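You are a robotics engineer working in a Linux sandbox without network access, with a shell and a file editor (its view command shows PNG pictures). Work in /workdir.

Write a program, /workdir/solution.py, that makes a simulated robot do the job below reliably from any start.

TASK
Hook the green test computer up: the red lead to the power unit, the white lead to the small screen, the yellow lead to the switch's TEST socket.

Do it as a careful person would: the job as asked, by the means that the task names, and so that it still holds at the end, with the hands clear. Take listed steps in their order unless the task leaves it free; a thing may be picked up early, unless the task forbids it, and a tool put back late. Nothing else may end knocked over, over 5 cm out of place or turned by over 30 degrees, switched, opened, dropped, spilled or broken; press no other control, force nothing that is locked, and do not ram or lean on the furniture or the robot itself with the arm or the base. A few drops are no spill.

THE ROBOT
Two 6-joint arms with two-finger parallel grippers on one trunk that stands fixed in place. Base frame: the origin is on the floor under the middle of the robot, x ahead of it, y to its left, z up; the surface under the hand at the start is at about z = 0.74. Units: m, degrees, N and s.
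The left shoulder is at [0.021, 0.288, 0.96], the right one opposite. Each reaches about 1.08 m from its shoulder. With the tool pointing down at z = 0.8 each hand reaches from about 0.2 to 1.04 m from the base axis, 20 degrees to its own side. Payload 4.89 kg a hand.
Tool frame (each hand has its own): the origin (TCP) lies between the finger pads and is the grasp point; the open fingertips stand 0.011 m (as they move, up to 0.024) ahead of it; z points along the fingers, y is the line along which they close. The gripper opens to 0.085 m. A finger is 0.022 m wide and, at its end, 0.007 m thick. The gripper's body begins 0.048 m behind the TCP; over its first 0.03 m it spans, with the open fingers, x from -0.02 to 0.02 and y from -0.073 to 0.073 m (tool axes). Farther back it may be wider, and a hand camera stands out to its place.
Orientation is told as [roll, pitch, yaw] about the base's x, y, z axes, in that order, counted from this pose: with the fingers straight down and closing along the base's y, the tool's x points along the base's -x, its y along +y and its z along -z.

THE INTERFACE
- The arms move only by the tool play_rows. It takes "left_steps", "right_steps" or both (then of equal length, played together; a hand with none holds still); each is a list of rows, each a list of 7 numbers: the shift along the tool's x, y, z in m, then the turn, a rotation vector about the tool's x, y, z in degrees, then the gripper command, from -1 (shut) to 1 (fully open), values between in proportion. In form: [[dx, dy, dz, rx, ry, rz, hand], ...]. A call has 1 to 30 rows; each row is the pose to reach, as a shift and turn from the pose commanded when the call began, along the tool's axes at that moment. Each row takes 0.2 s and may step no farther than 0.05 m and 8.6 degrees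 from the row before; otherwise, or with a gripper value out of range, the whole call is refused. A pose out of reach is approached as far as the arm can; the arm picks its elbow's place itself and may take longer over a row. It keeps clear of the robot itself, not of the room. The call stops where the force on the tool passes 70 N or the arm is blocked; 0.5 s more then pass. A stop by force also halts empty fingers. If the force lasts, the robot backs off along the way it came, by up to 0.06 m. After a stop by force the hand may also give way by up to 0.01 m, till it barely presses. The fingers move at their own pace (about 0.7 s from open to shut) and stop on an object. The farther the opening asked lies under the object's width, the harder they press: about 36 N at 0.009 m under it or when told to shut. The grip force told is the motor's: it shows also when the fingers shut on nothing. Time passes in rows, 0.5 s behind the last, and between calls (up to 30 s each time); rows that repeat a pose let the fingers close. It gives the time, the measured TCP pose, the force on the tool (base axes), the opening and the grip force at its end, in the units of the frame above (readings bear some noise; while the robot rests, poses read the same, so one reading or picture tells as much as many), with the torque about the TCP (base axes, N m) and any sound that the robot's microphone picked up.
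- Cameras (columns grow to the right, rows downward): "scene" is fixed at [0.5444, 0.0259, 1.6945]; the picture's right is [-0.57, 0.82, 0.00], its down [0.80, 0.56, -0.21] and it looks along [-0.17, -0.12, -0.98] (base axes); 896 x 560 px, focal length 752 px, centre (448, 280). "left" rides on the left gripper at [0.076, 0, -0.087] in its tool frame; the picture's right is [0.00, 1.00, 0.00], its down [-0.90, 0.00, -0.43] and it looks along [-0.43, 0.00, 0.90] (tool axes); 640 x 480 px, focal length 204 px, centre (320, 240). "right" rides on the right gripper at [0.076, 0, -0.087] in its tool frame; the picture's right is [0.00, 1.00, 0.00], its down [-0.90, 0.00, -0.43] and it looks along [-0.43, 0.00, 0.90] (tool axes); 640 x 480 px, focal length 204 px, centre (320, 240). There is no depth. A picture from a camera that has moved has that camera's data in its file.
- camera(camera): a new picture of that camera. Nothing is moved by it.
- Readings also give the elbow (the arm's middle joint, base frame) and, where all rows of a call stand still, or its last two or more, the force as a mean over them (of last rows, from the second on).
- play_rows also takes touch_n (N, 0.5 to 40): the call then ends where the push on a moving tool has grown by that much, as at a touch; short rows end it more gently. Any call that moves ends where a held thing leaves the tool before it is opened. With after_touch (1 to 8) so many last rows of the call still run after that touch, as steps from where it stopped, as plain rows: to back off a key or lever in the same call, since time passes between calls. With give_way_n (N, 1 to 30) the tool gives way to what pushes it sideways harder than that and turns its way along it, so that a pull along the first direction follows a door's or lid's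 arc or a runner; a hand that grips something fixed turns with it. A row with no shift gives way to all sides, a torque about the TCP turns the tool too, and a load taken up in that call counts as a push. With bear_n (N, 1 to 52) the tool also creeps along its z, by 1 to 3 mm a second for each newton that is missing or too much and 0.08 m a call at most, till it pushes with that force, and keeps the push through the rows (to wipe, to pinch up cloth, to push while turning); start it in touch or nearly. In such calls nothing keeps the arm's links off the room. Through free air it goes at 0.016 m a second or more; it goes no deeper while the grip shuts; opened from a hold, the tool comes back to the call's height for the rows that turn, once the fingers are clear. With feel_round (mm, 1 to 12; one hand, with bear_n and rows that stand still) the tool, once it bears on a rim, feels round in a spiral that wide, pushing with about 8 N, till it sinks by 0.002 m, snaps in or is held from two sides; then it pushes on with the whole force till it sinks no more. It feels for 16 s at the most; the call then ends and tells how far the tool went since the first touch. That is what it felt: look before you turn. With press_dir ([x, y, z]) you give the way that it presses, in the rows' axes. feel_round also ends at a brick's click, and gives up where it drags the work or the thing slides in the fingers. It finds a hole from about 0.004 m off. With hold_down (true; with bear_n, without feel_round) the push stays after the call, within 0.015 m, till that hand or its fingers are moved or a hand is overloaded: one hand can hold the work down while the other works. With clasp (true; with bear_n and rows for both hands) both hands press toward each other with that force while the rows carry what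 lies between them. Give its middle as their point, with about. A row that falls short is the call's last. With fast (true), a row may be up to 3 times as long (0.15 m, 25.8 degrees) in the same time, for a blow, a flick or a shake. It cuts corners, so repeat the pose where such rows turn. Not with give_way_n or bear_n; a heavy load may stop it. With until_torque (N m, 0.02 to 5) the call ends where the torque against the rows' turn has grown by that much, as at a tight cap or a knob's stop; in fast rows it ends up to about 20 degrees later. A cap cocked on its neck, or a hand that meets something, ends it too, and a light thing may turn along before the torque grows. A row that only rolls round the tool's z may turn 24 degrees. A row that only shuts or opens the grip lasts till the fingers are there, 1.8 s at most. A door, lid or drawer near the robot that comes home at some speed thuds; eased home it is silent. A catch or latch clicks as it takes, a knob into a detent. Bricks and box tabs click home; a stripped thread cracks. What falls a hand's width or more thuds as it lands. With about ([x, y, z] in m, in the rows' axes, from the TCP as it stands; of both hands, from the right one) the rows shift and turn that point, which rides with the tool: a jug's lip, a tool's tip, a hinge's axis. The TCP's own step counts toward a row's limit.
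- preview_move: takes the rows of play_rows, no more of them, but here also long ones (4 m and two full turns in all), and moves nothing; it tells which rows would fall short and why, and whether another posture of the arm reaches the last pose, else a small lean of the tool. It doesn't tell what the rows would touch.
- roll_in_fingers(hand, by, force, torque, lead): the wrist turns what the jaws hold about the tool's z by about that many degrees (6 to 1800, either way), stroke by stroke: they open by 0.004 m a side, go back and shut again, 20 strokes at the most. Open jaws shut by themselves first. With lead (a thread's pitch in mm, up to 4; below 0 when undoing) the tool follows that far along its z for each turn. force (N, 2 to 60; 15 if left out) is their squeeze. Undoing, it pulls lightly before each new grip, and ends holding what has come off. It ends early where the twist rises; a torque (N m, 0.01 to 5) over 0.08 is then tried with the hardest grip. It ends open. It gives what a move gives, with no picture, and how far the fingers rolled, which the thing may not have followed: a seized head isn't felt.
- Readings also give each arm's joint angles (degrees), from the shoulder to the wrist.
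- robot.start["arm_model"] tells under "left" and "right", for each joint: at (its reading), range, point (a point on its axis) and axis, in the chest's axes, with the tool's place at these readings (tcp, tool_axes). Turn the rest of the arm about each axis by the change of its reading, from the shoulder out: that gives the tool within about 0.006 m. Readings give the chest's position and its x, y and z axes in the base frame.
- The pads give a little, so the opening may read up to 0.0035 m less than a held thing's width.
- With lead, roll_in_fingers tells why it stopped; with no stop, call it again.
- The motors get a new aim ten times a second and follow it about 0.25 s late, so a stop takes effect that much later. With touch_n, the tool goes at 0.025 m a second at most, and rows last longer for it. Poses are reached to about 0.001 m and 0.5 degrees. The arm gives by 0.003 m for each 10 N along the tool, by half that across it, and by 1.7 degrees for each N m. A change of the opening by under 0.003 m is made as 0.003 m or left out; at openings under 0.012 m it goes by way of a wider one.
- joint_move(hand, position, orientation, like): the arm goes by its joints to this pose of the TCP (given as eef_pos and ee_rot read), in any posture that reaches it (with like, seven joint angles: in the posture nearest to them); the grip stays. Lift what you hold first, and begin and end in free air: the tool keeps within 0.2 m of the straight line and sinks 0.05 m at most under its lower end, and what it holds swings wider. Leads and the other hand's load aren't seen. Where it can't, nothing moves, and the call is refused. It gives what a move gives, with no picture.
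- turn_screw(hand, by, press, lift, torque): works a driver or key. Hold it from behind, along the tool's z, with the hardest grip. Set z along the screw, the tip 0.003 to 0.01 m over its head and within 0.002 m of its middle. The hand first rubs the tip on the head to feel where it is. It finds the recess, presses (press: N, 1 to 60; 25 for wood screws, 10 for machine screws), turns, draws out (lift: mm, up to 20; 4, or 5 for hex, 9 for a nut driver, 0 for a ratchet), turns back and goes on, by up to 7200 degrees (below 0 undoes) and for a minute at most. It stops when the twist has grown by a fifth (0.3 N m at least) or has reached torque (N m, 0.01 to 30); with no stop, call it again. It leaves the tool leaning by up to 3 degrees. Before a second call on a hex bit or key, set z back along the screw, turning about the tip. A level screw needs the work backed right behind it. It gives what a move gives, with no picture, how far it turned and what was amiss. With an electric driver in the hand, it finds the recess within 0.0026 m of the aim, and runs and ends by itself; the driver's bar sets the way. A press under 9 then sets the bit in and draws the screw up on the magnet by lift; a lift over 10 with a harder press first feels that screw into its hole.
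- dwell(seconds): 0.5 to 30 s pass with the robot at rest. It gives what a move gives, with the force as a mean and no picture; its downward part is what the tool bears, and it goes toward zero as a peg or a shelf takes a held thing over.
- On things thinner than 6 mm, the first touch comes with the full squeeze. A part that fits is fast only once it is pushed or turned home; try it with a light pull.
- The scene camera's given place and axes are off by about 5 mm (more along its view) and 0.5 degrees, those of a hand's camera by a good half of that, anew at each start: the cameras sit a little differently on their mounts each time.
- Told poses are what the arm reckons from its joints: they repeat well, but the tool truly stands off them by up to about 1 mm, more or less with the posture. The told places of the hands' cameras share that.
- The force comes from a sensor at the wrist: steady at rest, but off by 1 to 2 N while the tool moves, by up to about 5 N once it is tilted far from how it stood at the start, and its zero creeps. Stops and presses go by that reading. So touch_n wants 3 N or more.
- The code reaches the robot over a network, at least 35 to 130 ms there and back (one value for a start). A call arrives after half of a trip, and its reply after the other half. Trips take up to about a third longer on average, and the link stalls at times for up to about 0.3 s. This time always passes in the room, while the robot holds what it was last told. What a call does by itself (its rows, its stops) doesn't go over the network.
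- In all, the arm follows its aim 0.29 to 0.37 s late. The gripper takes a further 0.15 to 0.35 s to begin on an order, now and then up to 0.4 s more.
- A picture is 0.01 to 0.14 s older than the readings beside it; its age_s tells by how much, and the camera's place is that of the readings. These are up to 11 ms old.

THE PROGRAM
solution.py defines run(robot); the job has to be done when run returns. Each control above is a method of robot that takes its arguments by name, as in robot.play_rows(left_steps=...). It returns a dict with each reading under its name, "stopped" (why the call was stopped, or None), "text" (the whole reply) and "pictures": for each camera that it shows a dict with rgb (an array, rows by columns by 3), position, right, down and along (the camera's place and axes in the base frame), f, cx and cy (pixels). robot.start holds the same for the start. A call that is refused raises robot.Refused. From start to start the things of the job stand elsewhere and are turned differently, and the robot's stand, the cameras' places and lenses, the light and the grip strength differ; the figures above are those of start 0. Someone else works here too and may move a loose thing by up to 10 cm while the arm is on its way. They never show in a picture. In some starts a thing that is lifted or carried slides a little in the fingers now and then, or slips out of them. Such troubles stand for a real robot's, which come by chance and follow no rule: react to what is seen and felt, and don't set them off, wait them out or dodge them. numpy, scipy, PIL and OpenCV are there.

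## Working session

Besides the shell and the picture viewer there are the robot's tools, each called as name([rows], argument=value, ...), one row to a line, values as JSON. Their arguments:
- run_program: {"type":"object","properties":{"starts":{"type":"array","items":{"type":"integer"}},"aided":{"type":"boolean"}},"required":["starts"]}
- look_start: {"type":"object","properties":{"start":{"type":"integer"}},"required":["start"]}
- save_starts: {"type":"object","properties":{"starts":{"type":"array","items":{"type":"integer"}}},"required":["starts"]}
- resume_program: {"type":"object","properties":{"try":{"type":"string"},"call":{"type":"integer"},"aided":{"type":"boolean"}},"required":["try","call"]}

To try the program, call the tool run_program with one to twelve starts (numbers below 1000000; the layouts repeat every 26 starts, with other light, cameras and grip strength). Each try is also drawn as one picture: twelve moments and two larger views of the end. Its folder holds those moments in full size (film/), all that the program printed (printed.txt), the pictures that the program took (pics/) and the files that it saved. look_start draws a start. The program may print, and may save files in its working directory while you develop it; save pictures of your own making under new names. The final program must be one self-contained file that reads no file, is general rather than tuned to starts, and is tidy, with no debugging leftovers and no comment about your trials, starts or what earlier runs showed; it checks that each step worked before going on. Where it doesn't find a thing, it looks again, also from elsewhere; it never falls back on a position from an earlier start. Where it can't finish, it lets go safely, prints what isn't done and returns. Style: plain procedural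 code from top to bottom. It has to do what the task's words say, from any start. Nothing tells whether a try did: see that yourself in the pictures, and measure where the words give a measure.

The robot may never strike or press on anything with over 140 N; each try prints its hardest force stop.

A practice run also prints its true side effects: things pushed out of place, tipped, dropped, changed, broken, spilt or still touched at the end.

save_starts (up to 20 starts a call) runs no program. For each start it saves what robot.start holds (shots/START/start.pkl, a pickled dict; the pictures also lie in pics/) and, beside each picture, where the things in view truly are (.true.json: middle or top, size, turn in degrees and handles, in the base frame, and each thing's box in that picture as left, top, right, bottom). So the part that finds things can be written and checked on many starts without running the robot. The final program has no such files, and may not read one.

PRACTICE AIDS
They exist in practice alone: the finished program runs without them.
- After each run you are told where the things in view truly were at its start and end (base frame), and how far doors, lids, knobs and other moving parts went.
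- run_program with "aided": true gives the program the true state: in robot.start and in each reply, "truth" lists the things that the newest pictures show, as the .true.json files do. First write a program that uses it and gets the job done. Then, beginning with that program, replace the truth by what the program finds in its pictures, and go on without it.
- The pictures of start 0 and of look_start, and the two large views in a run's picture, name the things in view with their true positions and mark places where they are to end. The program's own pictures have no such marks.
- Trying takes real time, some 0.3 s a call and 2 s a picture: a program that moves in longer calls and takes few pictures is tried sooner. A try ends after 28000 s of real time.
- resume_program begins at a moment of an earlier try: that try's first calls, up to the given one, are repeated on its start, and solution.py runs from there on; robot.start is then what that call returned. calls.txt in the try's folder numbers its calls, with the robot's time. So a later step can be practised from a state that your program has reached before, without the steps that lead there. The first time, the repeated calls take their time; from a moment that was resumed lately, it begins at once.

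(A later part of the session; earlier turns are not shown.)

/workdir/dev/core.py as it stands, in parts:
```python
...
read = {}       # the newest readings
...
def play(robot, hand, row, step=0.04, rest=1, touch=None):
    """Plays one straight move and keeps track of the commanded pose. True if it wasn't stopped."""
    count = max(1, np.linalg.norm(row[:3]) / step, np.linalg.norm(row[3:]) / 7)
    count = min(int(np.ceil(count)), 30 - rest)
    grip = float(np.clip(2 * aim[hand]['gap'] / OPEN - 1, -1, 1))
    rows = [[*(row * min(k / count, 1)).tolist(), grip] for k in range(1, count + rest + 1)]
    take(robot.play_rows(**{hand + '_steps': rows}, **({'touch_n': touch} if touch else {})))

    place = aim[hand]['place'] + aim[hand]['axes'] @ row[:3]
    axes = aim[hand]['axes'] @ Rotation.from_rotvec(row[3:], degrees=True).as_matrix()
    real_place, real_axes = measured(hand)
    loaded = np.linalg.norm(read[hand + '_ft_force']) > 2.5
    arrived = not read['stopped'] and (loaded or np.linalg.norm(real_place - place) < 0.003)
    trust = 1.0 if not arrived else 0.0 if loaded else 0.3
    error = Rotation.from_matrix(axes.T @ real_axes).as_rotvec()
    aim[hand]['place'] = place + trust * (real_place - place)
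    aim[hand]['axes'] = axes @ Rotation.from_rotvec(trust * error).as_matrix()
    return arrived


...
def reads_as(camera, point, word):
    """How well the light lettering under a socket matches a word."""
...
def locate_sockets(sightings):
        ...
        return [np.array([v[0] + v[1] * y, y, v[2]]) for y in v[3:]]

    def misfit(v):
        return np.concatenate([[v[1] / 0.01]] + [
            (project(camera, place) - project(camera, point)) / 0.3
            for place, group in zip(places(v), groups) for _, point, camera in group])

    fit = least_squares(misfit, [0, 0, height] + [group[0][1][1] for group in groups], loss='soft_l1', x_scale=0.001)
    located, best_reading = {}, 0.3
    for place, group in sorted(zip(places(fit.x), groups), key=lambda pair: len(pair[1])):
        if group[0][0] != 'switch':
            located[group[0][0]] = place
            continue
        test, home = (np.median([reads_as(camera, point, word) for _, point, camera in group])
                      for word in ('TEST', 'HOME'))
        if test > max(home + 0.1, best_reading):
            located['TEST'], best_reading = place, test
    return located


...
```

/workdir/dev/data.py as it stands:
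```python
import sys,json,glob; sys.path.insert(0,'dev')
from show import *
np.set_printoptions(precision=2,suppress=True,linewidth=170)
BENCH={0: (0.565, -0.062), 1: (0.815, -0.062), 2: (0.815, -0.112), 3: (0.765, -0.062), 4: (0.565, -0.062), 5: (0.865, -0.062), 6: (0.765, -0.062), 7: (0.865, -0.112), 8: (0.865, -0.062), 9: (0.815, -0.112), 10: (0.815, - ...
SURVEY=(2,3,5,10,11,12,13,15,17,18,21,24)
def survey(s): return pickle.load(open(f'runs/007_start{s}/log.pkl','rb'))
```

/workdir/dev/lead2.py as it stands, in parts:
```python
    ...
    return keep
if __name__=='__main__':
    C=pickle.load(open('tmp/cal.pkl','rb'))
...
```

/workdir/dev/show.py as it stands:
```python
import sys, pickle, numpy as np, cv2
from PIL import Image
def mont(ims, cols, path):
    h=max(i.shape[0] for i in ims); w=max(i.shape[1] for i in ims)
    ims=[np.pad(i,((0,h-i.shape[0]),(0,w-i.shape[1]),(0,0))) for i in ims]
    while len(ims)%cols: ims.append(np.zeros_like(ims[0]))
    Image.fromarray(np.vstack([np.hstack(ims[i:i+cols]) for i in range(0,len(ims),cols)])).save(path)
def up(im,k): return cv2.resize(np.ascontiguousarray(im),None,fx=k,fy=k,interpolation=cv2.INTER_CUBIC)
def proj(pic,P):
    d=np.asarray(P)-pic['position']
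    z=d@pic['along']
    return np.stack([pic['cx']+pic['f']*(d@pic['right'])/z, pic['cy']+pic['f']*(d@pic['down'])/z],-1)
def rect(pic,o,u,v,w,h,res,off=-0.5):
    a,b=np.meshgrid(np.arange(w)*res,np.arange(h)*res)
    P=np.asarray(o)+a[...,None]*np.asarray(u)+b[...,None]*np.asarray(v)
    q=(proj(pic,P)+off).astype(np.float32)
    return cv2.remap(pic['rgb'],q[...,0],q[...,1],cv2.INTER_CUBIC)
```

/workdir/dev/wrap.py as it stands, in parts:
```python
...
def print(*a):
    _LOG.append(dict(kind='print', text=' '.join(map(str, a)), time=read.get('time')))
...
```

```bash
                 [height - 0.001] if colour == 'white' else [height - 0.001, 0.003])
    stub = cover(np.linspace(-0.017, -0.032, 6), [0.0], [0.006])
    return (np.mean(body, (0, 2)) + 0.4 * (np.mean(stub, (0, 2)) - 1)
            - 0.7 * outside(length, [-half - 0.0035, -half - 0.0015, half + 0.0015, half + 0.0035])
            - 0.3 * outside([-0.017, -0.020], [-half - 0.001, half + 0.001])
            - 0.3 * outside([0.016, 0.018], [-half, half])
            - 0.3 * outside([0.018 + tip, 0.022 + tip, 0.026 + tip], [0.0]))


def edge_score(view, colour, poses):
    """How sharply the picture changes across the outline of a plug's top at each pose."""
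    half, top = LEADS[colour]['width'] / 2, LEADS[colour]['height'] - 0.0005
    layer = view['light' if colour == 'white' else colour]
    length = np.linspace(-0.011, 0.011, 8)
    shoulders = [0.001 - half, 0.002 - half, half - 0.002, half - 0.001]
    front = shoulders if colour == 'white' else np.linspace(0.002 - half, half - 0.002, 4)

    def level(inset):
        parts = [spread_out(poses, length, [inset - half, half - inset]), spread_out(poses, [HALF_BODY - inset], front)]
        if colour == 'white':
            parts.append(spread_out(poses, [inset - HALF_BODY], shoulders))
        return sum(sample(view, layer, points, top).mean(1) for points in parts)

    return level(0.0008) - level(-0.0008)


def best_pose(score, pose, reach, count, turns):
    offsets = np.linspace(-reach, reach, count)
    poses = pose + np.stack(np.meshgrid(offsets, offsets, turns), -1).reshape(-1, 3)
    scores = score(poses)
    pose = poses[np.argmax(scores)]
    pose[2] = (pose[2] + 180) % 360 - 180
    return pose, scores.max()


def loose_plugs_in(view, colour):
    """The plugs of a colour that lie well in view, as scores and poses (middle of the body, yaw)."""
    mask = view[colour].copy()
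    for name in LEADS[colour]['sockets']:
        if sockets[name]['plugged']:
            seat, eye = sockets[name]['place'] - [HALF_BODY, 0, 0], view['eye']
            flat = eye[:2] + (seat[:2] - eye[:2]) * (eye[2] - MAP_HEIGHT) / (eye[2] - seat[2])
            cv2.circle(mask, ((flat - MAP_CORNER) * 1000).astype(int)[::-1].tolist(), 20, 0, -1)
    thick = cv2.GaussianBlur(mask, (0, 0), LEADS[colour]['width'] * 330)
    x, y = MAP_CORNER[:, None, None] + np.indices(MAP_SIZE) / 1000
    thick[np.hypot(x - view['eye'][0], y - view['eye'][1]) > 0.85 * view['eye'][2]] = 0
    found = []
    for _ in range(10):
        i, j = np.unravel_index(np.argmax(thick), thick.shape)
        if thick[i, j] < 0.45:
            break
        cv2.circle(thick, (int(j), int(i)), 22, 0, -1)
        pose = np.array([x[i, j], y[i, j], 0.0])
        for search in ((0.009, 7, np.arange(-180, 180, 12)), (0.003, 7, np.arange(-10, 11, 2.5))):
            pose, score = best_pose(lambda poses: plug_score(view, colour, poses), pose, *search)
        whole = sample(view, view['seen'], spread_out(pose, [-0.025, 0.016], [-0.01, 0.01]), MAP_HEIGHT).min() > 0.5
        if whole and score > 0.55:
            found.append((score, pose))
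    return found


def overview(robot, colours):
    """Looks down on the mat until the loose plugs of these colours are found, each lead's from right to left."""
    views, found = [], {colour: [] for colour in LEADS}
    missing = {colour: sum(not sockets[name]['plugged'] for name in LEADS[colour]['sockets']) for colour in LEADS}
    stations = [(-0.07, 0.07, 0.20), (-0.07, -0.21, 0.20), (-0.02, -0.34, 0.22), (-0.05, -0.07, 0.16),
                (-0.14, -0.15, 0.17), (-0.14, 0.10, 0.17), (-0.04, 0.10, 0.13), (-0.04, -0.25, 0.13),
                (-0.14, -0.33, 0.17), (-0.07, 0.20, 0.20)]
    for station in stations:
        if not any(travel(robot, hand, station) and views.append(top_view(look(robot, hand))) is None
                   for hand in ('right', 'left')):
            continue
        plugs = {}
        for colour in LEADS:
            found[colour] += loose_plugs_in(views[-1], colour)
            plugs[colour] = []
            for _, pose in sorted(found[colour], key=lambda pair: -pair[0]):
                if all(np.linalg.norm(pose[:2] - other[:2]) > 0.022 for other in plugs[colour]):
                    plugs[colour].append(pose)
            plugs[colour] = sorted(plugs[colour][:missing[colour]], key=lambda pose: pose[1])
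        if len(views) > 1 and all(len(plugs[colour]) == missing[colour] for colour in colours):
            break
    return views, plugs


def cable_behind(view, colour, plug):
    """Poses along a plug's cable, 4 mm apart and each heading for the plug."""
    ridge = cv2.GaussianBlur(view[colour], (0, 0), 1.2)
    pose = np.append(plug[:2] - 0.024 * ahead(plug[2]), plug[2])
    turns = np.arange(-40, 41, 4.0)
    poses = []
    for _ in range(35):
        rays = spread_out(pose + turns[:, None] * [0, 0, 1], -np.linspace(0.003, 0.015, 5), [0.0])
        strength = sample(view, ridge, rays, 0.003).mean(1) - 0.002 * abs(turns)
        if strength.max() < 0.2:
            break
        yaw = pose[2] + turns[np.argmax(strength)]
        pose = np.append(pose[:2] - 0.004 * ahead(yaw), yaw)
        poses.append(pose)
    return poses


def room_for_fingers(view, colour, pose, width, lows):
    """The place, opening and fingertip height of a grip across this pose that meets nothing, or None."""
    plugged = [c for c in LEADS if any(sockets[name]['plugged'] for name in LEADS[c]['sockets'])]
    every = (np.max([view[c] for c in LEADS], 0) > 0.5).astype(np.float32)
    thick = cv2.morphologyEx(every, cv2.MORPH_OPEN, cv2.getStructuringElement(cv2.MORPH_ELLIPSE, (9, 9)))
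    others = np.max([view[c] for c in LEADS if c != colour], 0)
    fixed = np.max([view[c] for c in plugged if c != colour] + [np.zeros_like(every)], 0)
    length = np.linspace(-0.012, 0.012, 13)
    if sample(view, others, spread_out(pose, length, np.linspace(-width / 2, width / 2, 9)), 0.008).mean() > 0.06:
        return None

    def free(side, margin, low):
        outer = width / 2 + margin + FINGER
        swept = spread_out(pose, length, side * np.arange(width / 2 + 0.0025, outer + 0.0015, 0.001))
        upper = spread_out(pose, length, side * np.arange(0, outer + 0.004, 0.001))
        hanging = 0.003 + 0.033 * ramp(upper[:, 0], -0.135, -0.05)
        knuckles = np.concatenate([spread_out(pose, [-0.0195, 0.0195], [side * (outer + 0.006)]),
                                   spread_out(pose, [-0.0135, 0.0135], [side * (outer + 0.024)])])
        finger = spread_out(pose, np.linspace(-0.02, 0.02, 9), side * np.arange(0, outer + 0.012, 0.002))
        seats = [sockets[name]['place'] for name in sockets if sockets[name]['plugged']]
        return (knuckles[:, 0].max() < -0.002
                and sample(view, every if low < CABLE else thick, swept, 0.006).mean() < 0.02
                and sample(view, fixed, upper[hanging > 0.006], hanging[hanging > 0.006]).sum() < 4
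                and not any(np.any((finger[:, 0] > -0.042) & (abs(finger[:, 1] - seat[1]) < 0.010)) for seat in seats))

    for low in lows:
        left, right = (next((margin for margin in (0.007, 0.005, 0.0035, 0.0025) if free(side, margin, low)), None)
                       for side in (1, -1))
        if left and right:
            return pose[:2] + (left - right) / 2 * ahead(pose[2] + 90), width + left + right, low
    return None


def in_a_lane(xy, colours):
    """Whether a plug there would lie under one of these leads once that is plugged in."""
    return np.any([(xy[..., 0] > -0.14) & (abs(xy[..., 1] - sockets[name]['place'][1]) < 0.038)
                   for colour in colours for name in LEADS[colour]['sockets']], 0)


def free_spot(views, plugs, colour, near, toward):
    """A clear place on the mat for a plug, close to where it is and to its socket."""
    earlier = list(LEADS)[:list(LEADS).index(colour)]
    spots = np.stack(np.meshgrid(np.arange(-0.19, -0.045, 0.01), np.arange(-0.36, 0.19, 0.005), [0.0]), -1).reshape(-1, 3)
    cost = np.linalg.norm(spots[:, :2] - near[:2], axis=1) + 0.7 * abs(spots[:, 1] - toward)
    if earlier:
        cost += 0.5 * in_a_lane(spots[:, :2], earlier)
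    half = LEADS[colour]['width'] / 2 + 0.018
    patches = spread_out(spots, np.arange(-0.03, 0.031, 0.003), np.arange(-half, half, 0.002))
    nearest = np.argmin([abs(spots[:, 1] - view['eye'][1]) for view in views[:2]], 0)
    for index, view in enumerate(views[:2]):
        others = np.max([view[c] for c in LEADS if c != colour], 0) > 0.6
        cost += (nearest == index) * 6 * sample(view, others.astype(np.float32), patches, 0.005).mean(1)
    for other in (pose for poses in plugs.values() for pose in poses):
        if np.linalg.norm(other[:2] - near[:2]) > 0.01:
            apart = other[:2] - spots[:, :2]
            cost += 0.5 * ((abs(apart[:, 1]) < 0.034) & (apart[:, 0] < 0.05) & (apart[:, 0] > -0.11))
    return spots[np.argmin(cost), :2]


# ---------------------------------------------------------------- handling

def feel_table(robot, hand, views):
    """Touches a bare place of the mat with the fingertips."""
    spots = np.stack(np.meshgrid(np.arange(-0.2, -0.06, 0.01), SIDE[hand] * np.arange(0.02, 0.2, 0.01), [0.0]), -1)
    spots = spots.reshape(-1, 3)
    patches = spread_out(spots, np.arange(-0.026, 0.027, 0.002), np.arange(-0.026, 0.027, 0.002))
    clutter = sum(sample(view, view[colour], patches, 0.005).mean(1) for view in views for colour in LEADS)
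    tried = []
    for spot in spots[np.argsort(clutter.round(3) + 0.004 * (spots[:, 0] < -0.17), kind='stable')]:
        if len(tried) == 3:
            break
        if any(np.linalg.norm(spot - other) < 0.04 for other in tried) or not travel(robot, hand, [*spot[:2], TRAVEL]):
            continue
        tried.append(spot)
        aim[hand]['gap'] = 0.015
        if move(robot, hand, [*spot[:2], TIP_SHUT + 0.005], step=0.01, touch=6):
            move(robot, hand, [*spot[:2], TIP_SHUT - 0.006], step=0.0006, touch=3)
        play(robot, hand, np.zeros(6), rest=2)
        table[hand] = here(hand)[2] - TIP_SHUT
        rise(robot, hand)
        if abs(table[hand]) < 0.0025:
            return
    raise CannotFinish(f'the {hand} hand did not feel the table')


def hand_for(robot, place, yaw, wanted):
    """The wanted hand if it reaches down to this place, else the other one if that does."""
    for hand in (wanted, 'left' if wanted == 'right' else 'right'):
        if all(in_reach(robot, hand, [*place[:2], z], yaw) for z in (TRAVEL, TIP_SHUT)):
            return hand
    return None


def close_look(robot, hand, colour, plug):
    """The view from right above a plug and the plug's exact pose, which is None if it has gone."""
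    travel(robot, hand, [min(plug[0], -0.01), plug[1], TRAVEL], np.clip(plug[2], -45, 45))
    view = top_view(look(robot, hand))
    found = [pose for _, pose in loose_plugs_in(view, colour) if np.linalg.norm(pose[:2] - plug[:2]) < 0.015]
    if not found:
        return view, None
    pose = found[0]
    for search in ((0.006, 13, np.arange(-4, 5, 2.0)), (0.001, 9, np.arange(-2, 2.1, 0.5))):
        pose, _ = best_pose(lambda poses: edge_score(view, colour, poses), pose, *search)
    return view, pose


def let_go(robot, hand):
    set_gap(robot, hand, read[hand + '_finger_gap'] + 0.010)
    aim[hand]['held'] = None
    rise(robot, hand, touch=6)


def pinch(robot, hand, grip, yaw, width):
    """Lowers the fingers around something on the mat and shuts them. True if they hold that width."""
    place, aim[hand]['gap'], low = grip
    move(robot, hand, [*place, TRAVEL], yaw, rest=3)
    z = table[hand] + TIP_SHUT + low
    if not move(robot, hand, [*place, z], yaw, step=0.01, touch=5) and here(hand)[2] > z + 0.0015:
        rise(robot, hand)
        return False
    if abs(set_gap(robot, hand, 0) - width) > 0.0025:
        set_gap(robot, hand, grip[1])
        rise(robot, hand, touch=6)
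        return False
    return True


def pull_clear(robot, hand, view, colour, plug):
    """Draws a plug out of a tight place by its cable."""
    for pose in cable_behind(view, colour, plug)[2:]:
        grip = room_for_fingers(view, colour, pose, CABLE, [0.0008])
        yaw = (pose[2] + 90) % 180 - 90
        if grip and in_reach(robot, hand, [*grip[0], TRAVEL], yaw):
            if pinch(robot, hand, grip, yaw, CABLE - 0.001):
                away = (pose[:2] - plug[:2]) / np.linalg.norm(pose[:2] - plug[:2])
                end = pose[:2] + away * max(0.045, plug[0] + 0.055)
                end[0] = max(end[0], -0.24)
                shift(robot, hand, [*(end - pose[:2]), 0.004], step=0.006, touch=5)
                let_go(robot, hand)
            return


def pick_up(robot, hand, colour, plug, by_cable=False):
    """Grips a plug by its body and lifts it. Where there is no room for that, it is pulled clear instead."""
    lead = LEADS[colour]
    view, plug = close_look(robot, hand, colour, plug)
    if plug is None:
        print(f'The {colour} plug is no longer where it was.')
        return False
    middle = np.append(plug[:2] - GRIP_BACK * ahead(plug[2]), plug[2])
    grip = room_for_fingers(view, colour, middle, lead['width'], [0.0008, CABLE + 0.0006])
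    if by_cable or grip is None or not in_reach(robot, hand, [*grip[0], TRAVEL], plug[2]):
        print(f'Pulling the {colour} plug clear by its cable.')
        pull_clear(robot, hand, view, colour, plug)
        return False
    if not pinch(robot, hand, grip, plug[2], lead['width']):
        print(f'The fingers did not get the {colour} plug.')
        return False
    aim[hand]['held'] = dict(colour=colour, over=here(hand)[2] - table[hand] - lead['height'] / 2,
                             ahead=GRIP_BACK + HALF_BODY + lead['tip'], first=look(robot, hand))
    return True


def still_holds(hand):
    return abs(read[hand + '_finger_gap'] - LEADS[aim[hand]['held']['colour']]['width']) < 0.0025


def carry(robot, hand, place):
    """Carries the held plug over everything to a place, pointing at the units."""
    return (rise(robot, hand, touch=8) and move(robot, hand, [*place[:2], TRAVEL], step=0.01, touch=8)
            and move(robot, hand, place, step=0.01, touch=6) and still_holds(hand))


def put_down(robot, hand, spot=None):
    """Lays the held plug on the mat: at this spot, or else right below and a little away from the units."""
    held = aim[hand]['held']
    if still_holds(hand):
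        z = table[hand] + held['over'] + LEADS[held['colour']]['height'] / 2
        if spot is None:
            shift(robot, hand, [min(0, -0.055 - here(hand)[0]), 0, 0], step=0.01, touch=8)
        else:
            carry(robot, hand, [*spot, z + 0.01])
        shift(robot, hand, [0, 0, z - here(hand)[2]], step=0.005, touch=4)
    let_go(robot, hand)


def push_home(robot, hand, name):
    """Pushes the held plug into a socket, trying a little aside where it meets the rim. True if it holds."""
    held = aim[hand]['held']
    tip = LEADS[held['colour']]['tip']
    at_mouth = sockets[name]['place'] + [-held['ahead'], 0, held['over']]
    if not carry(robot, hand, at_mouth - [0.007, 0, 0]):
        return False
    look(robot, hand)
    for left, up in ((0, 0), (0, 1), (0, -1), (1, 0), (-1, 0), (0, 2), (0, -2)):
        front = at_mouth + [-0.003, 0.0016 * left, 0.0016 * up]
        for _ in range(3):
            move(robot, hand, front, step=0.003, rest=2)
            if np.linalg.norm((here(hand) - front)[1:]) < 0.0005:
                break
        sounds = len(heard)
        for _ in range(16):
            shift(robot, hand, [0.002, 0, 0], step=0.001)
            depth, force = here(hand)[0] - at_mouth[0], push_felt(hand)
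            snapped = any('snap' in sound for sound in heard[sounds:])
            if snapped or force > (32 if depth > 0.0025 else 14) or not still_holds(hand):
                break
        if snapped or depth > tip - 0.0015:
            move(robot, hand, here(hand) - [0.0015, 0, 0], step=0.003, rest=2)
            if still_holds(hand) and here(hand)[0] - at_mouth[0] > depth - 0.001 and push_felt(hand) < -1.5:
                move(robot, hand, here(hand), step=0.002)
                return True
        move(robot, hand, front, step=0.002)
        if not still_holds(hand):
            break
    return False


# ---------------------------------------------------------------- the job

def socket_of(colour, plugs, plug):
    """The socket that a loose plug is meant for: the left plug goes to the left socket."""
    names = sorted((name for name in LEADS[colour]['sockets'] if not sockets[name]['plugged']),
                   key=lambda name: sockets[name]['place'][1])
    if len(plugs[colour]) == len(names):
        return names[[pose is plug for pose in plugs[colour]].index(True)]
    return min(names, key=lambda name: abs(sockets[name]['place'][1] - plug[1]))


def plug_in_the_way(views, plugs, colour):
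    """A plug of a later lead that lies on this lead or where this lead will hang."""
    for later in list(LEADS)[list(LEADS).index(colour) + 1:]:
        for plug in plugs[later]:
            view = min(views[:2], key=lambda v: abs(v['eye'][1] - plug[1]))
            half = LEADS[later]['width'] / 2
            around = spread_out(plug, np.linspace(-0.025, 0.02, 20), np.linspace(-half - 0.004, half + 0.004, 15))
            if in_a_lane(plug[:2], [colour]) or sample(view, view[colour], around, 0.005).mean() > 0.03:
                yield later, plug


def move_aside(robot, views, plugs, colour, plug):
    name = socket_of(colour, plugs, plug)
    spot = free_spot(views, plugs, colour, plug, sockets[name]['place'][1])
    hand = hand_for(robot, plug, np.clip(plug[2], -45, 45), sockets[name]['hand'])
    if hand and pick_up(robot, hand, colour, plug):
        print(f'Laying the {colour} plug aside.')
        put_down(robot, hand, spot)


def connect(robot, colour):
    names = LEADS[colour]['sockets']
    moves_aside = failures = 0
    while not all(sockets[name]['plugged'] for name in names):
        if failures > 8:
            raise CannotFinish(f'the {colour} lead would not go in')
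        untouched = not any(sockets[name]['plugged'] for name in names)
        views, plugs = overview(robot, list(LEADS)[list(LEADS).index(colour):] if untouched else [colour])
        if not plugs[colour]:
            raise CannotFinish(f'the {colour} plug is not to be seen')
        for hand in sorted({socket['hand'] for socket in sockets.values()} - set(table)):
            feel_table(robot, hand, views)

        in_the_way = next(plug_in_the_way(views, plugs, colour), None)
        if in_the_way and untouched and moves_aside < 4:
            moves_aside += 1
            move_aside(robot, views, plugs, *in_the_way)
            continue

        # First the plug that moves away from its twin, so that it doesn't come to hang over it.
        to_the_left = np.mean([pose[1] for pose in plugs[colour]]) > np.mean([sockets[n]['place'][1] for n in names])
        plug = plugs[colour][0 if to_the_left else -1]
        name = socket_of(colour, plugs, plug)
        hand = sockets[name]['hand']
        failures += 1
        if hand_for(robot, plug, np.clip(plug[2], -45, 45), hand) != hand:
            move_aside(robot, views, plugs, colour, plug)
        elif pick_up(robot, hand, colour, plug):
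            if push_home(robot, hand, name):
                let_go(robot, hand)
                sockets[name]['plugged'], failures = True, 0
                print(f'The {colour} plug is home: {name}.')
            else:
                print(f'The {colour} plug did not go home: {name}.')
                put_down(robot, hand)


def run(robot):
    for store in (read, aim, mount, table, bench, sockets, heard):
        store.clear()
    take(robot.start)
    for hand in SIDE:
        place, axes = measured(hand)
        aim[hand] = dict(place=place, axes=axes, gap=OPEN, held=None)
    try:
        find_computer(robot)
        for hand in ('left', 'right'):
            calibrate(robot, hand)
        find_front(robot)
        find_sockets(robot)
        for colour in LEADS:
            connect(robot, colour)
    except (CannotFinish, robot.Refused) as trouble:
        print('Cannot finish:', trouble)
    for hand in SIDE:
        if aim[hand]['held']:
            put_down(robot, hand)
        go_to_rest(robot, hand)
    for colour, lead in LEADS.items():
        for name in lead['sockets']:
            if not sockets.get(name, {}).get('plugged'):
                print(f'Not done: the {colour} lead is not in the socket {name}.')
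E
cat > dev/wrap.py <<'E'


# ======== development wrapper
import pickle as _pickle, sys as _sys, traceback as _tb, builtins as _b
_run = run
_LOG = []
def print(*a):
    _LOG.append(dict(kind='print', text=' '.join(map(str, a)), time=read.get('time')))
class _Proxy:
    def __init__(s, robot): s.r = robot; s.start = robot.start; s.Refused = robot.Refused; s.n = 0
    def __getattr__(s, name):
        def call(**k):
            rep = getattr(s.r, name)(**k); s.n += 1
            f = _sys._getframe(1); st = []
            while f and f.f_code.co_name != 'run': st.append(f.f_code.co_name); f = f.f_back
            e = dict(kind=name, n=s.n, stack=st[::-1], args={a: (v if not a.endswith('steps') else (len(v), v[-1])) for a, v in k.items()},
                     rep={a: v for a, v in rep.items() if a not in ('pictures', 'truth')}, bench=dict(bench))
            if name == 'camera':
                e['pic'] = {a: v for a, v in rep['pictures'][k['camera']].items() if a != 'rgb'}
                e['truth'] = [t for t in rep.get('truth') or [] if 'plug' in t['name'] or 'lead' in t['name']]
                e['read'] = {a: v for a, v in read.items() if a not in ('pictures', 'truth', 'arm_model')}
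                e['state'] = _pickle.loads(_pickle.dumps(dict(mount=mount, table=table, sockets=sockets)))
            _LOG.append(e)
            return rep
        return call
def run(robot):
    try:
        _run(_Proxy(robot))
    except Exception:
        print('CRASH', _tb.format_exc()[-700:])
    _pickle.dump(dict(log=_LOG, mount=mount, table=table, sockets=sockets, bench=bench), open('log.pkl', 'wb'))
    _b.print(sum(s['plugged'] for s in sockets.values()), 'plugged;', [e['text'] for e in _LOG if e['kind'] == 'print' and e['text'].startswith(('CRASH', 'Cannot'))])
E
cat > dev/build.sh <<'E'
cat dev/core.py dev/wrap.py > solution.py; python3 -m py_compile solution.py
E
sh dev/build.sh
cat > dev/t.py <<'E'
import sys,time; sys.path.insert(0,'dev')
from data import *
import core as K
from cal import toolpose
for s in SURVEY:
    L=survey(s); xf,yv=BENCH[s]
    K.set_bench(xf+.001,yv,0.2); K.sockets.clear()
    txt=''
    for h in('right','left'):
        cams=[K.camera_from(l['pic'],*toolpose(l)[:2]) for l in L if l['cam']==h and l['tag'] in (('plug',) if h=='right' else ('over','tilt','vert'))]
        by,share=K.fit_mount(cams,L[0]['S'][h+'_finger_gap']); K.mount[h]=by
        S=[]
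        for l in L:
            if l['cam']==h and l['tag']=='tilt':
                cam=K.corrected(K.camera_from(l['pic'],K.bench['origin'],K.bench['axes']),by)
                for n,p in K.sockets_in(cam):
                    S.append((n,p,cam))
                    if n=='switch': txt+=' [%.2f T%.2f H%.2f]'%(p[1],K.reads_as(cam,p,'TEST'),K.reads_as(cam,p,'HOME'))
        txt+=' share %.2f '%share+str({n:((K.to_base(p)-[xf,yv,.776])*1000).round(1).tolist() for n,p in K.locate_sockets(S).items()})
    print(s,txt)
E
python3 dev/t.py
```

```text
2  [-0.14 T0.94 H-0.03] [-0.14 T0.89 H-0.06] [-0.14 T-0.32 H0.13] [-0.19 T-0.04 H0.85] [-0.19 T-0.01 H0.88] share 1.00 {'NETWORK': [-0.3, -52.2, -0.3], 'VIDEO': [-0.4, -0.1, -0.3], 'screen': [-0.1, -288.2, -0.3], 'TEST': [-0.2, -138.1, -0.3]} share 1.00 {}
3  [-0.14 T0.89 H-0.03] [-0.19 T-0.08 H0.78] [-0.14 T-0.32 H0.14] [-0.19 T-0.05 H0.87] share 1.00 {'VIDEO': [0.0, 0.1, -0.5], 'NETWORK': [0.0, -52.0, -0.5], 'screen': [-0.1, -288.3, -0.5]} share 1.00 {'power unit': [1.0, 151.7, 0.3]}
5  [-0.14 T0.92 H-0.03] [-0.19 T0.01 H0.88] [-0.14 T-0.32 H0.13] [-0.19 T0.03 H0.90] share 0.95 {'VIDEO': [0.2, -0.2, -0.8], 'NETWORK': [0.2, -52.1, -0.8], 'screen': [0.5, -288.4, -0.8]} share 1.00 {'power unit': [-0.4, 151.7, -0.5]}
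10  [-0.14 T0.87 H-0.04] [-0.19 T-0.39 H0.24] [-0.19 T-0.10 H0.83] [-0.14 T-0.29 H0.10] [-0.19 T-0.05 H0.87] share 0.97 {'VIDEO': [-0.3, -0.2, -0.5], 'NETWORK': [-0.3, -52.3, -0.5], 'screen': [-0.5, -288.3, -0.5]} share 1.00 {'power unit': [0.0, 151.5, 0.6]}
11  [-0.14 T0.92 H-0.01] [-0.14 T-0.28 H0.06] [-0.19 T0.01 H0.87] [-0.19 T0.02 H0.89] share 0.95 {'NETWORK': [-0.4, -51.9, -0.1], 'VIDEO': [-0.4, 0.2, -0.1], 'TEST': [-0.4, -137.9, -0.1], 'screen': [-0.3, -288.0, -0.1]} share 1.00 {'power unit': [-0.1, 151.6, -0.4]}
12  [-0.14 T0.94 H-0.02] [-0.19 T0.04 H0.86] [-0.14 T-0.29 H0.07] [-0.19 T0.04 H0.89] [-0.14 T-0.11 H0.07] share 1.00 {'VIDEO': [-0.3, -0.8, 1.0], 'NETWORK': [-0.2, -52.6, 1.0], 'screen': [-0.0, -288.5, 1.0]} share 1.00 {'power unit': [-0.3, 151.5, -0.7]}
13  [-0.14 T0.89 H-0.04] [-0.19 T-0.05 H0.81] [-0.14 T-0.32 H0.11] [-0.19 T-0.04 H0.88] share 1.00 {'VIDEO': [0.3, -0.9, -0.6], 'NETWORK': [0.2, -53.0, -0.6], 'screen': [-0.1, -288.7, -0.6]} share 1.00 {'power unit': [0.2, 151.6, -0.5]}
15  [-0.14 T0.88 H-0.07] [-0.19 T-0.41 H0.17] [-0.19 T-0.05 H0.83] [-0.14 T-0.33 H0.13] [-0.19 T-0.05 H0.86] share 0.97 {'NETWORK': [-0.4, -51.8, -0.4], 'VIDEO': [-0.3, 0.3, -0.4], 'screen': [-0.6, -287.9, -0.4]} share 1.00 {'power unit': [-0.4, 151.6, -0.5]}
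17  [-0.14 T0.87 H-0.04] [-0.19 T-0.13 H0.80] [-0.14 T-0.29 H0.11] [-0.19 T-0.08 H0.85] share 1.00 {'VIDEO': [-0.3, -0.2, -0.1], 'NETWORK': [-0.4, -52.3, -0.1], 'screen': [-0.6, -288.3, -0.1]} share 0.97 {'power unit': [0.0, 151.1, 0.1]}
18  [-0.14 T0.90 H-0.05] [-0.19 T-0.05 H0.83] [-0.14 T-0.31 H0.11] [-0.19 T-0.03 H0.87] share 1.00 {'VIDEO': [-1.4, -0.5, -0.9], 'NETWORK': [-1.4, -52.4, -0.9], 'screen': [-1.2, -288.3, -0.9]} share 1.00 {'power unit': [-0.4, 151.8, 0.6]}
21  [-0.14 T0.86 H-0.03] [-0.19 T-0.07 H0.85] [-0.14 T-0.27 H0.08] [-0.19 T-0.08 H0.86] [-0.14 T0.08 H0.08] share 1.00 {'VIDEO': [0.4, -0.8, -0.9], 'NETWORK': [0.4, -52.8, -0.9], 'screen': [0.4, -289.1, -0.9]} share 0.92 {'power unit': [-1.1, 151.6, -0.7]}
24  [-0.14 T0.92 H-0.03] [-0.19 T0.03 H0.83] [-0.14 T-0.32 H0.08] [-0.19 T0.00 H0.88] [-0.14 T-0.08 H0.11] share 1.00 {'VIDEO': [1.0, 0.0, -1.1], 'NETWORK': [0.9, -52.5, -1.1], 'screen': [0.5, -288.9, -1.1]} share 0.97 {'power unit': [0.4, 151.7, -0.2]}
```

```bash
cd /workdir; python3 - <<'E'
s=open('dev/core.py').read()
s=s.replace("""test, home = (np.median([reads_as(camera, point, word) for _, point, camera in group])
                      for word in ('TEST', 'HOME'))""","""test, home = (max(reads_as(camera, point, word) for _, point, camera in group) for word in ('TEST', 'HOME'))""")
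s=s.replace("located, best_reading = {}, 0.3","located, best_reading = {}, 0.5")
open('dev/core.py','w').write(s)
E
sh dev/build.sh
cat > dev/rep.py <<'E'
import sys,glob,re; sys.path.insert(0,'dev')
from data import *
def load(d): return pickle.load(open(d+'/log.pkl','rb'))
def dirs(n): return sorted(glob.glob('runs/%03d_start*'%int(n)),key=lambda d:int(d.split('start')[1]))
def short(t): return t.replace('The ','').replace(' plug','').replace(' is home:','>').replace(' by its cable.','').replace('.','')
if __name__=='__main__':
    for d in dirs(sys.argv[1]):
        s=int(d.split('start')[1])
        if len(sys.argv)>2 and str(s) not in sys.argv[2:]: continue
        try: D=load(d)
        except Exception as e: print(d,'no log'); continue
        L=D['log']
        print(s,'(L%d)'%(s%26),'t=%.0f'%max(e['rep'].get('time',0) for e in L if 'rep' in e),'pics',sum(e['kind']=='camera' for e in L),'table',{h[0]:round(float(v)*1000,1) for h,v in D['table'].items()},'z',{v['hand'][0]:round(float(v['place'][2])*1000,1) for v in D['sockets'].values()})
        out=[]
        for e in L:
            if e['kind']=='print': out.append(short(e['text']))
            elif e['kind']=='play_rows':
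                r=e['rep']
                if r['stopped'] and 'feel_table' not in e['stack']: out.append('[#%d STOP %s: %s]'%(e['n'],'/'.join(e['stack'][1:-1]),r['stopped'][:40]))
                for l in r['text'].split('\n'):
                    if l.startswith('heard') and 'snap' not in l: out.append('[#%d %s]'%(e['n'],l))
        print('    '+'; '.join(out))
E
```

```text
(no output)
```

run_program(starts=[0,1,3,10,17,18,20,24], aided=true)

```text
start 0: the program ran to its end; ended at 593 s after 452 calls; force stops 0; side effects: none; picture: runs/009_start0/film.png
truly, at the start (base frame, m): red lead middle [0.446, 0.004, 0.743]; red plug middle [0.519, 0.073, 0.746], turned -75.0 degrees; red plug middle [0.539, -0.025, 0.746], turned -77.0 degrees; white lead middle [0.421, -0.122, 0.743]; white plug middle [0.525, 0.028, 0.746], turned -85.0 degrees; white plug middle [0.535, -0.261, 0.746], turned -89.0 degrees; yellow lead middle [0.456, -0.117, 0.743]; yellow plug middle [0.533, -0.073, 0.746], turned -89.0 degrees; yellow plug middle [0.534, -0.159, 0.746], turned -89.0 degrees; pencil middle [0.685, 0.255, 0.744], turned 8.0 degrees; red tray middle [0.47, 0.285, 0.753], turned -90.0 degrees; parts bin middle [0.69, 0.4, 0.802], turned -90.0 degrees
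truly, at the end (base frame, m): red lead middle [0.473, 0.04, 0.759]; red plug middle [0.555, 0.09, 0.776], turned -90.0 degrees; red plug middle [0.556, -0.01, 0.776], turned -90.0 degrees; white lead middle [0.433, -0.107, 0.744]; white plug middle [0.541, 0.034, 0.746], turned -94.0 degrees; white plug middle [0.535, -0.26, 0.746], turned -92.0 degrees; yellow lead middle [0.396, -0.152, 0.746]; yellow plug middle [0.483, -0.112, 0.747], turned -88.0 degrees; yellow plug middle [0.464, -0.198, 0.747], turned -90.0 degrees; red tray middle [0.47, 0.285, 0.753], turned -90.0 degrees; battery unit case middle [0.465, 0.46, 0.765], turned -90.0 degrees; parts bin middle [0.69, 0.4, 0.802], turned -90.0 degrees; yellow clamp bar middle [0.36, 0.35, 0.745], turned -88.0 degrees; blue battery middle [0.362, 0.505, 0.749], turned -2.0 degrees; pencil middle [0.685, 0.255, 0.744], turned 8.0 degrees
2 plugged; ['Cannot finish: the white lead would not go in']

start 1: the program ran to its end; ended at 801 s after 520 calls; force stops 0; side effects: none; picture: runs/009_start1/film.png
truly, at the start (base frame, m): red lead middle [0.66, 0.052, 0.743]; red plug middle [0.739, 0.111, 0.746], turned -83.0 degrees; red plug middle [0.751, 0.012, 0.746], turned -83.0 degrees; white lead middle [0.637, -0.22, 0.743]; white plug middle [0.751, -0.08, 0.746], turned -92.0 degrees; white plug middle [0.74, -0.368, 0.746], turned -92.0 degrees; yellow lead middle [0.603, -0.063, 0.743]; yellow plug middle [0.687, -0.037, 0.746], turned -101.0 degrees; yellow plug middle [0.67, -0.121, 0.747], turned -102.0 degrees; red tray middle [0.72, 0.285, 0.753], turned -90.0 degrees; yellow clamp bar middle [0.61, 0.35, 0.745], turned -88.0 degrees
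truly, at the end (base frame, m): red lead middle [0.72, 0.041, 0.767]; red plug middle [0.805, 0.09, 0.776], turned -90.0 degrees; red plug middle [0.805, -0.01, 0.776], turned -90.0 degrees; white lead middle [0.654, -0.189, 0.754]; white plug middle [0.803, -0.347, 0.776], turned -103.0 degrees; white plug middle [0.694, -0.046, 0.746], turned 103.0 degrees; yellow lead middle [0.71, -0.066, 0.755]; yellow plug middle [0.807, -0.114, 0.776], turned -91.0 degrees; yellow plug middle [0.62, -0.109, 0.746], turned 145.0 degrees; yellow clamp bar middle [0.61, 0.35, 0.745], turned -88.0 degrees; battery unit case middle [0.715, 0.46, 0.765], turned -90.0 degrees; red tray middle [0.72, 0.285, 0.753], turned -90.0 degrees
5 plugged; ['Cannot finish: the yellow lead would not go in']

start 3: the program ran to its end; ended at 681 s after 524 calls; force stops 0; side effects: none; picture: runs/009_start3/film.png
truly, at the start (base frame, m): red lead middle [0.657, 0.005, 0.743]; red plug middle [0.738, 0.063, 0.746], turned -85.0 degrees; red plug middle [0.746, -0.037, 0.746], turned -85.0 degrees; white lead middle [0.524, -0.061, 0.741]; white plug middle [0.676, 0.036, 0.746], turned -111.0 degrees; white plug middle [0.573, -0.234, 0.746], turned -111.0 degrees; yellow lead middle [0.634, -0.158, 0.743]; yellow plug middle [0.69, -0.09, 0.746], turned -68.0 degrees; yellow plug middle [0.722, -0.17, 0.746], turned -68.0 degrees; red tray middle [0.67, 0.285, 0.753], turned -90.0 degrees; yellow clamp bar middle [0.56, 0.35, 0.745], turned -88.0 degrees
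truly, at the end (base frame, m): red lead middle [0.67, 0.04, 0.764]; red plug middle [0.754, 0.09, 0.775], turned -90.0 degrees; red plug middle [0.755, -0.01, 0.776], turned -90.0 degrees; white lead middle [0.481, -0.112, 0.729]; white plug middle [0.573, -0.041, 0.746], turned -131.0 degrees; white plug middle [0.592, -0.271, 0.746], turned -114.0 degrees; yellow lead middle [0.579, -0.14, 0.743]; yellow plug middle [0.67, -0.102, 0.746], turned -90.0 degrees; yellow plug middle [0.639, -0.202, 0.746], turned -102.0 degrees; red tray middle [0.67, 0.285, 0.753], turned -90.0 degrees
2 plugged; ['Cannot finish: the white lead would not go in']

start 10: the program ran to its end; ended at 537 s after 408 calls; force stops 0; side effects: none; picture: runs/009_start10/film.png
truly, at the start (base frame, m): red lead middle [0.631, 0.008, 0.744]; red plug middle [0.683, 0.097, 0.746], turned -60.0 degrees; red plug middle [0.734, -0.013, 0.746], turned -74.0 degrees; white lead middle [0.594, -0.027, 0.742]; white plug middle [0.755, 0.024, 0.746], turned -129.0 degrees; white plug middle [0.605, -0.218, 0.746], turned -135.0 degrees; yellow lead middle [0.71, -0.154, 0.743]; yellow plug middle [0.798, -0.144, 0.746], turned -112.0 degrees; yellow plug middle [0.765, -0.223, 0.746], turned -112.0 degrees; red tray middle [0.72, 0.285, 0.753], turned -90.0 degrees; yellow clamp bar middle [0.61, 0.35, 0.745], turned -88.0 degrees; battery unit case middle [0.715, 0.46, 0.765], turned -90.0 degrees; blue battery middle [0.612, 0.505, 0.749], turned -2.0 degrees; pencil middle [0.935, 0.255, 0.744], turned 8.0 degrees; parts bin middle [0.94, 0.4, 0.802], turned -90.0 degrees
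truly, at the end (base frame, m): red lead middle [0.721, 0.04, 0.767]; red plug middle [0.806, 0.09, 0.776], turned -90.0 degrees; red plug middle [0.805, -0.01, 0.776], turned -90.0 degrees; white lead middle [0.547, -0.07, 0.735]; white plug middle [0.707, 0.032, 0.746], turned -100.0 degrees; white plug middle [0.606, -0.216, 0.746], turned -100.0 degrees; yellow lead middle [0.624, -0.155, 0.743]; yellow plug middle [0.713, -0.151, 0.746], turned -111.0 degrees; yellow plug middle [0.685, -0.197, 0.746], turned -90.0 degrees; yellow clamp bar middle [0.61, 0.35, 0.745], turned -88.0 degrees; red tray middle [0.72, 0.285, 0.753], turned -90.0 degrees
2 plugged; ['Cannot finish: the white lead would not go in']

start 17: the program ran to its end; ended at 417 s after 302 calls; force stops 0; side effects: none; picture: runs/009_start17/film.png
truly, at the start (base frame, m): red lead middle [0.729, -0.018, 0.743]; red plug middle [0.783, 0.064, 0.746], turned -64.0 degrees; red plug middle [0.827, -0.026, 0.746], turned -64.0 degrees; white lead middle [0.773, -0.312, 0.743]; white plug middle [0.853, -0.15, 0.746], turned -79.0 degrees; white plug middle [0.907, -0.433, 0.746], turned -79.0 degrees; yellow lead middle [0.707, -0.102, 0.744]; yellow plug middle [0.766, -0.036, 0.747], turned -71.0 degrees; yellow plug middle [0.794, -0.118, 0.746], turned -71.0 degrees; red tray middle [0.77, 0.285, 0.753], turned -90.0 degrees; yellow clamp bar middle [0.66, 0.35, 0.745], turned -88.0 degrees; battery unit case middle [0.765, 0.46, 0.765], turned -90.0 degrees; blue battery middle [0.662, 0.505, 0.749], turned -2.0 degrees; pencil middle [0.985, 0.255, 0.744], turned 8.0 degrees; parts bin middle [0.99, 0.4, 0.802], turned -90.0 degrees
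truly, at the end (base frame, m): red lead middle [0.654, -0.088, 0.743]; red plug middle [0.665, 0.001, 0.746], turned -44.0 degrees; red plug middle [0.766, -0.063, 0.746], turned -59.0 degrees; white lead middle [0.773, -0.312, 0.743]; white plug middle [0.853, -0.15, 0.746], turned -79.0 degrees; white plug middle [0.907, -0.433, 0.746], turned -79.0 degrees; yellow lead middle [0.685, -0.142, 0.745]; yellow plug middle [0.772, -0.116, 0.747], turned -97.0 degrees; yellow plug middle [0.751, -0.166, 0.746], turned -73.0 degrees; yellow clamp bar middle [0.66, 0.35, 0.745], turned -88.0 degrees; blue battery middle [0.662, 0.505, 0.749], turned -2.0 degrees; battery unit case middle [0.765, 0.46, 0.765], turned -90.0 degrees; red tray middle [0.77, 0.285, 0.753], turned -90.0 degrees
0 plugged; ['Cannot finish: the red lead would not go in']

start 18: the program ran to its end; ended at 407 s after 342 calls; force stops 0; side effects: none; picture: runs/009_start18/film.png
truly, at the start (base frame, m): red lead middle [0.556, -0.057, 0.743]; red plug middle [0.654, -0.046, 0.746], turned -113.0 degrees; red plug middle [0.614, -0.137, 0.746], turned -113.0 degrees; white lead middle [0.598, -0.321, 0.743]; white plug middle [0.684, -0.163, 0.746], turned -82.0 degrees; white plug middle [0.726, -0.448, 0.746], turned -82.0 degrees; yellow lead middle [0.624, -0.265, 0.743]; yellow plug middle [0.689, -0.205, 0.746], turned -77.0 degrees; yellow plug middle [0.709, -0.288, 0.746], turned -77.0 degrees; red tray middle [0.67, 0.185, 0.753], turned -90.0 degrees; yellow clamp bar middle [0.56, 0.25, 0.745], turned -88.0 degrees; battery unit case middle [0.665, 0.36, 0.765], turned -90.0 degrees
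truly, at the end (base frame, m): red lead middle [0.671, -0.06, 0.767]; red plug middle [0.756, -0.01, 0.776], turned -90.0 degrees; red plug middle [0.755, -0.11, 0.776], turned -90.0 degrees; white lead middle [0.594, -0.31, 0.743]; white plug middle [0.684, -0.163, 0.746], turned -83.0 degrees; white plug middle [0.726, -0.447, 0.746], turned -91.0 degrees; yellow lead middle [0.558, -0.257, 0.746]; yellow plug middle [0.648, -0.223, 0.746], turned -92.0 degrees; yellow plug middle [0.623, -0.303, 0.747], turned -90.0 degrees; yellow clamp bar middle [0.56, 0.25, 0.745], turned -88.0 degrees; battery unit case middle [0.665, 0.36, 0.765], turned -90.0 degrees; red tray middle [0.67, 0.185, 0.753], turned -90.0 degrees
2 plugged; ['Cannot finish: the white lead would not go in']

start 20: the program ran to its end; ended at 6 s after 16 calls; force stops 0; side effects: none; picture: runs/009_start20/film.png
truly, at the start (base frame, m): red lead middle [0.694, 0.03, 0.744]; red plug middle [0.774, 0.087, 0.746], turned -85.0 degrees; red plug middle [0.783, -0.013, 0.746], turned -85.0 degrees; white lead middle [0.689, -0.07, 0.743]; white plug middle [0.835, 0.036, 0.746], turned -107.0 degrees; white plug middle [0.75, -0.239, 0.746], turned -107.0 degrees; yellow lead middle [0.75, -0.17, 0.743]; yellow plug middle [0.804, -0.1, 0.746], turned -67.0 degrees; yellow plug middle [0.838, -0.18, 0.746], turned -67.0 degrees; yellow clamp bar middle [0.66, 0.35, 0.745], turned -88.0 degrees; red tray middle [0.77, 0.285, 0.753], turned -90.0 degrees; battery unit case middle [0.765, 0.46, 0.765], turned -90.0 degrees
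truly, at the end (base frame, m): red lead middle [0.694, 0.03, 0.744]; red plug middle [0.774, 0.087, 0.746], turned -85.0 degrees; red plug middle [0.783, -0.013, 0.746], turned -85.0 degrees; white lead middle [0.689, -0.07, 0.743]; white plug middle [0.835, 0.036, 0.746], turned -107.0 degrees; white plug middle [0.75, -0.239, 0.746], turned -107.0 degrees; yellow lead middle [0.75, -0.17, 0.743]; yellow plug middle [0.804, -0.1, 0.746], turned -67.0 degrees; yellow plug middle [0.838, -0.18, 0.746], turned -67.0 degrees; yellow clamp bar middle [0.66, 0.35, 0.745], turned -88.0 degrees; blue battery middle [0.662, 0.505, 0.749], turned -2.0 degrees; battery unit case middle [0.765, 0.46, 0.765], turned -90.0 degrees; red tray middle [0.77, 0.285, 0.753], turned -90.0 degrees
0 plugged; ["Cannot finish: the computer's front face is not to be seen"]

start 24: the program ran to its end; ended at 645 s after 510 calls; force stops 0; side effects: none; picture: runs/009_start24/film.png
truly, at the start (base frame, m): red lead middle [0.458, -0.005, 0.744]; red plug middle [0.518, 0.074, 0.746], turned -67.0 degrees; red plug middle [0.556, -0.019, 0.746], turned -67.0 degrees; white lead middle [0.493, -0.054, 0.743]; white plug middle [0.648, 0.036, 0.746], turned -113.0 degrees; white plug middle [0.537, -0.229, 0.746], turned -113.0 degrees; yellow lead middle [0.562, -0.11, 0.743]; yellow plug middle [0.643, -0.074, 0.746], turned -95.0 degrees; yellow plug middle [0.636, -0.16, 0.746], turned -95.0 degrees; red tray middle [0.57, 0.285, 0.753], turned -90.0 degrees; yellow clamp bar middle [0.46, 0.35, 0.745], turned -88.0 degrees; pencil middle [0.785, 0.255, 0.744], turned 8.0 degrees
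truly, at the end (base frame, m): red lead middle [0.57, 0.04, 0.767]; red plug middle [0.655, 0.09, 0.776], turned -90.0 degrees; red plug middle [0.655, -0.01, 0.776], turned -90.0 degrees; white lead middle [0.533, 0.011, 0.75]; white plug middle [0.647, 0.037, 0.746], turned -125.0 degrees; white plug middle [0.655, -0.062, 0.776], turned -90.0 degrees; yellow lead middle [0.499, -0.141, 0.743]; yellow plug middle [0.587, -0.11, 0.746], turned -94.0 degrees; yellow plug middle [0.564, -0.187, 0.746], turned -91.0 degrees; red tray middle [0.57, 0.285, 0.753], turned -90.0 degrees; parts bin middle [0.79, 0.4, 0.802], turned -90.0 degrees
3 plugged; ['Cannot finish: the white lead would not go in']
```

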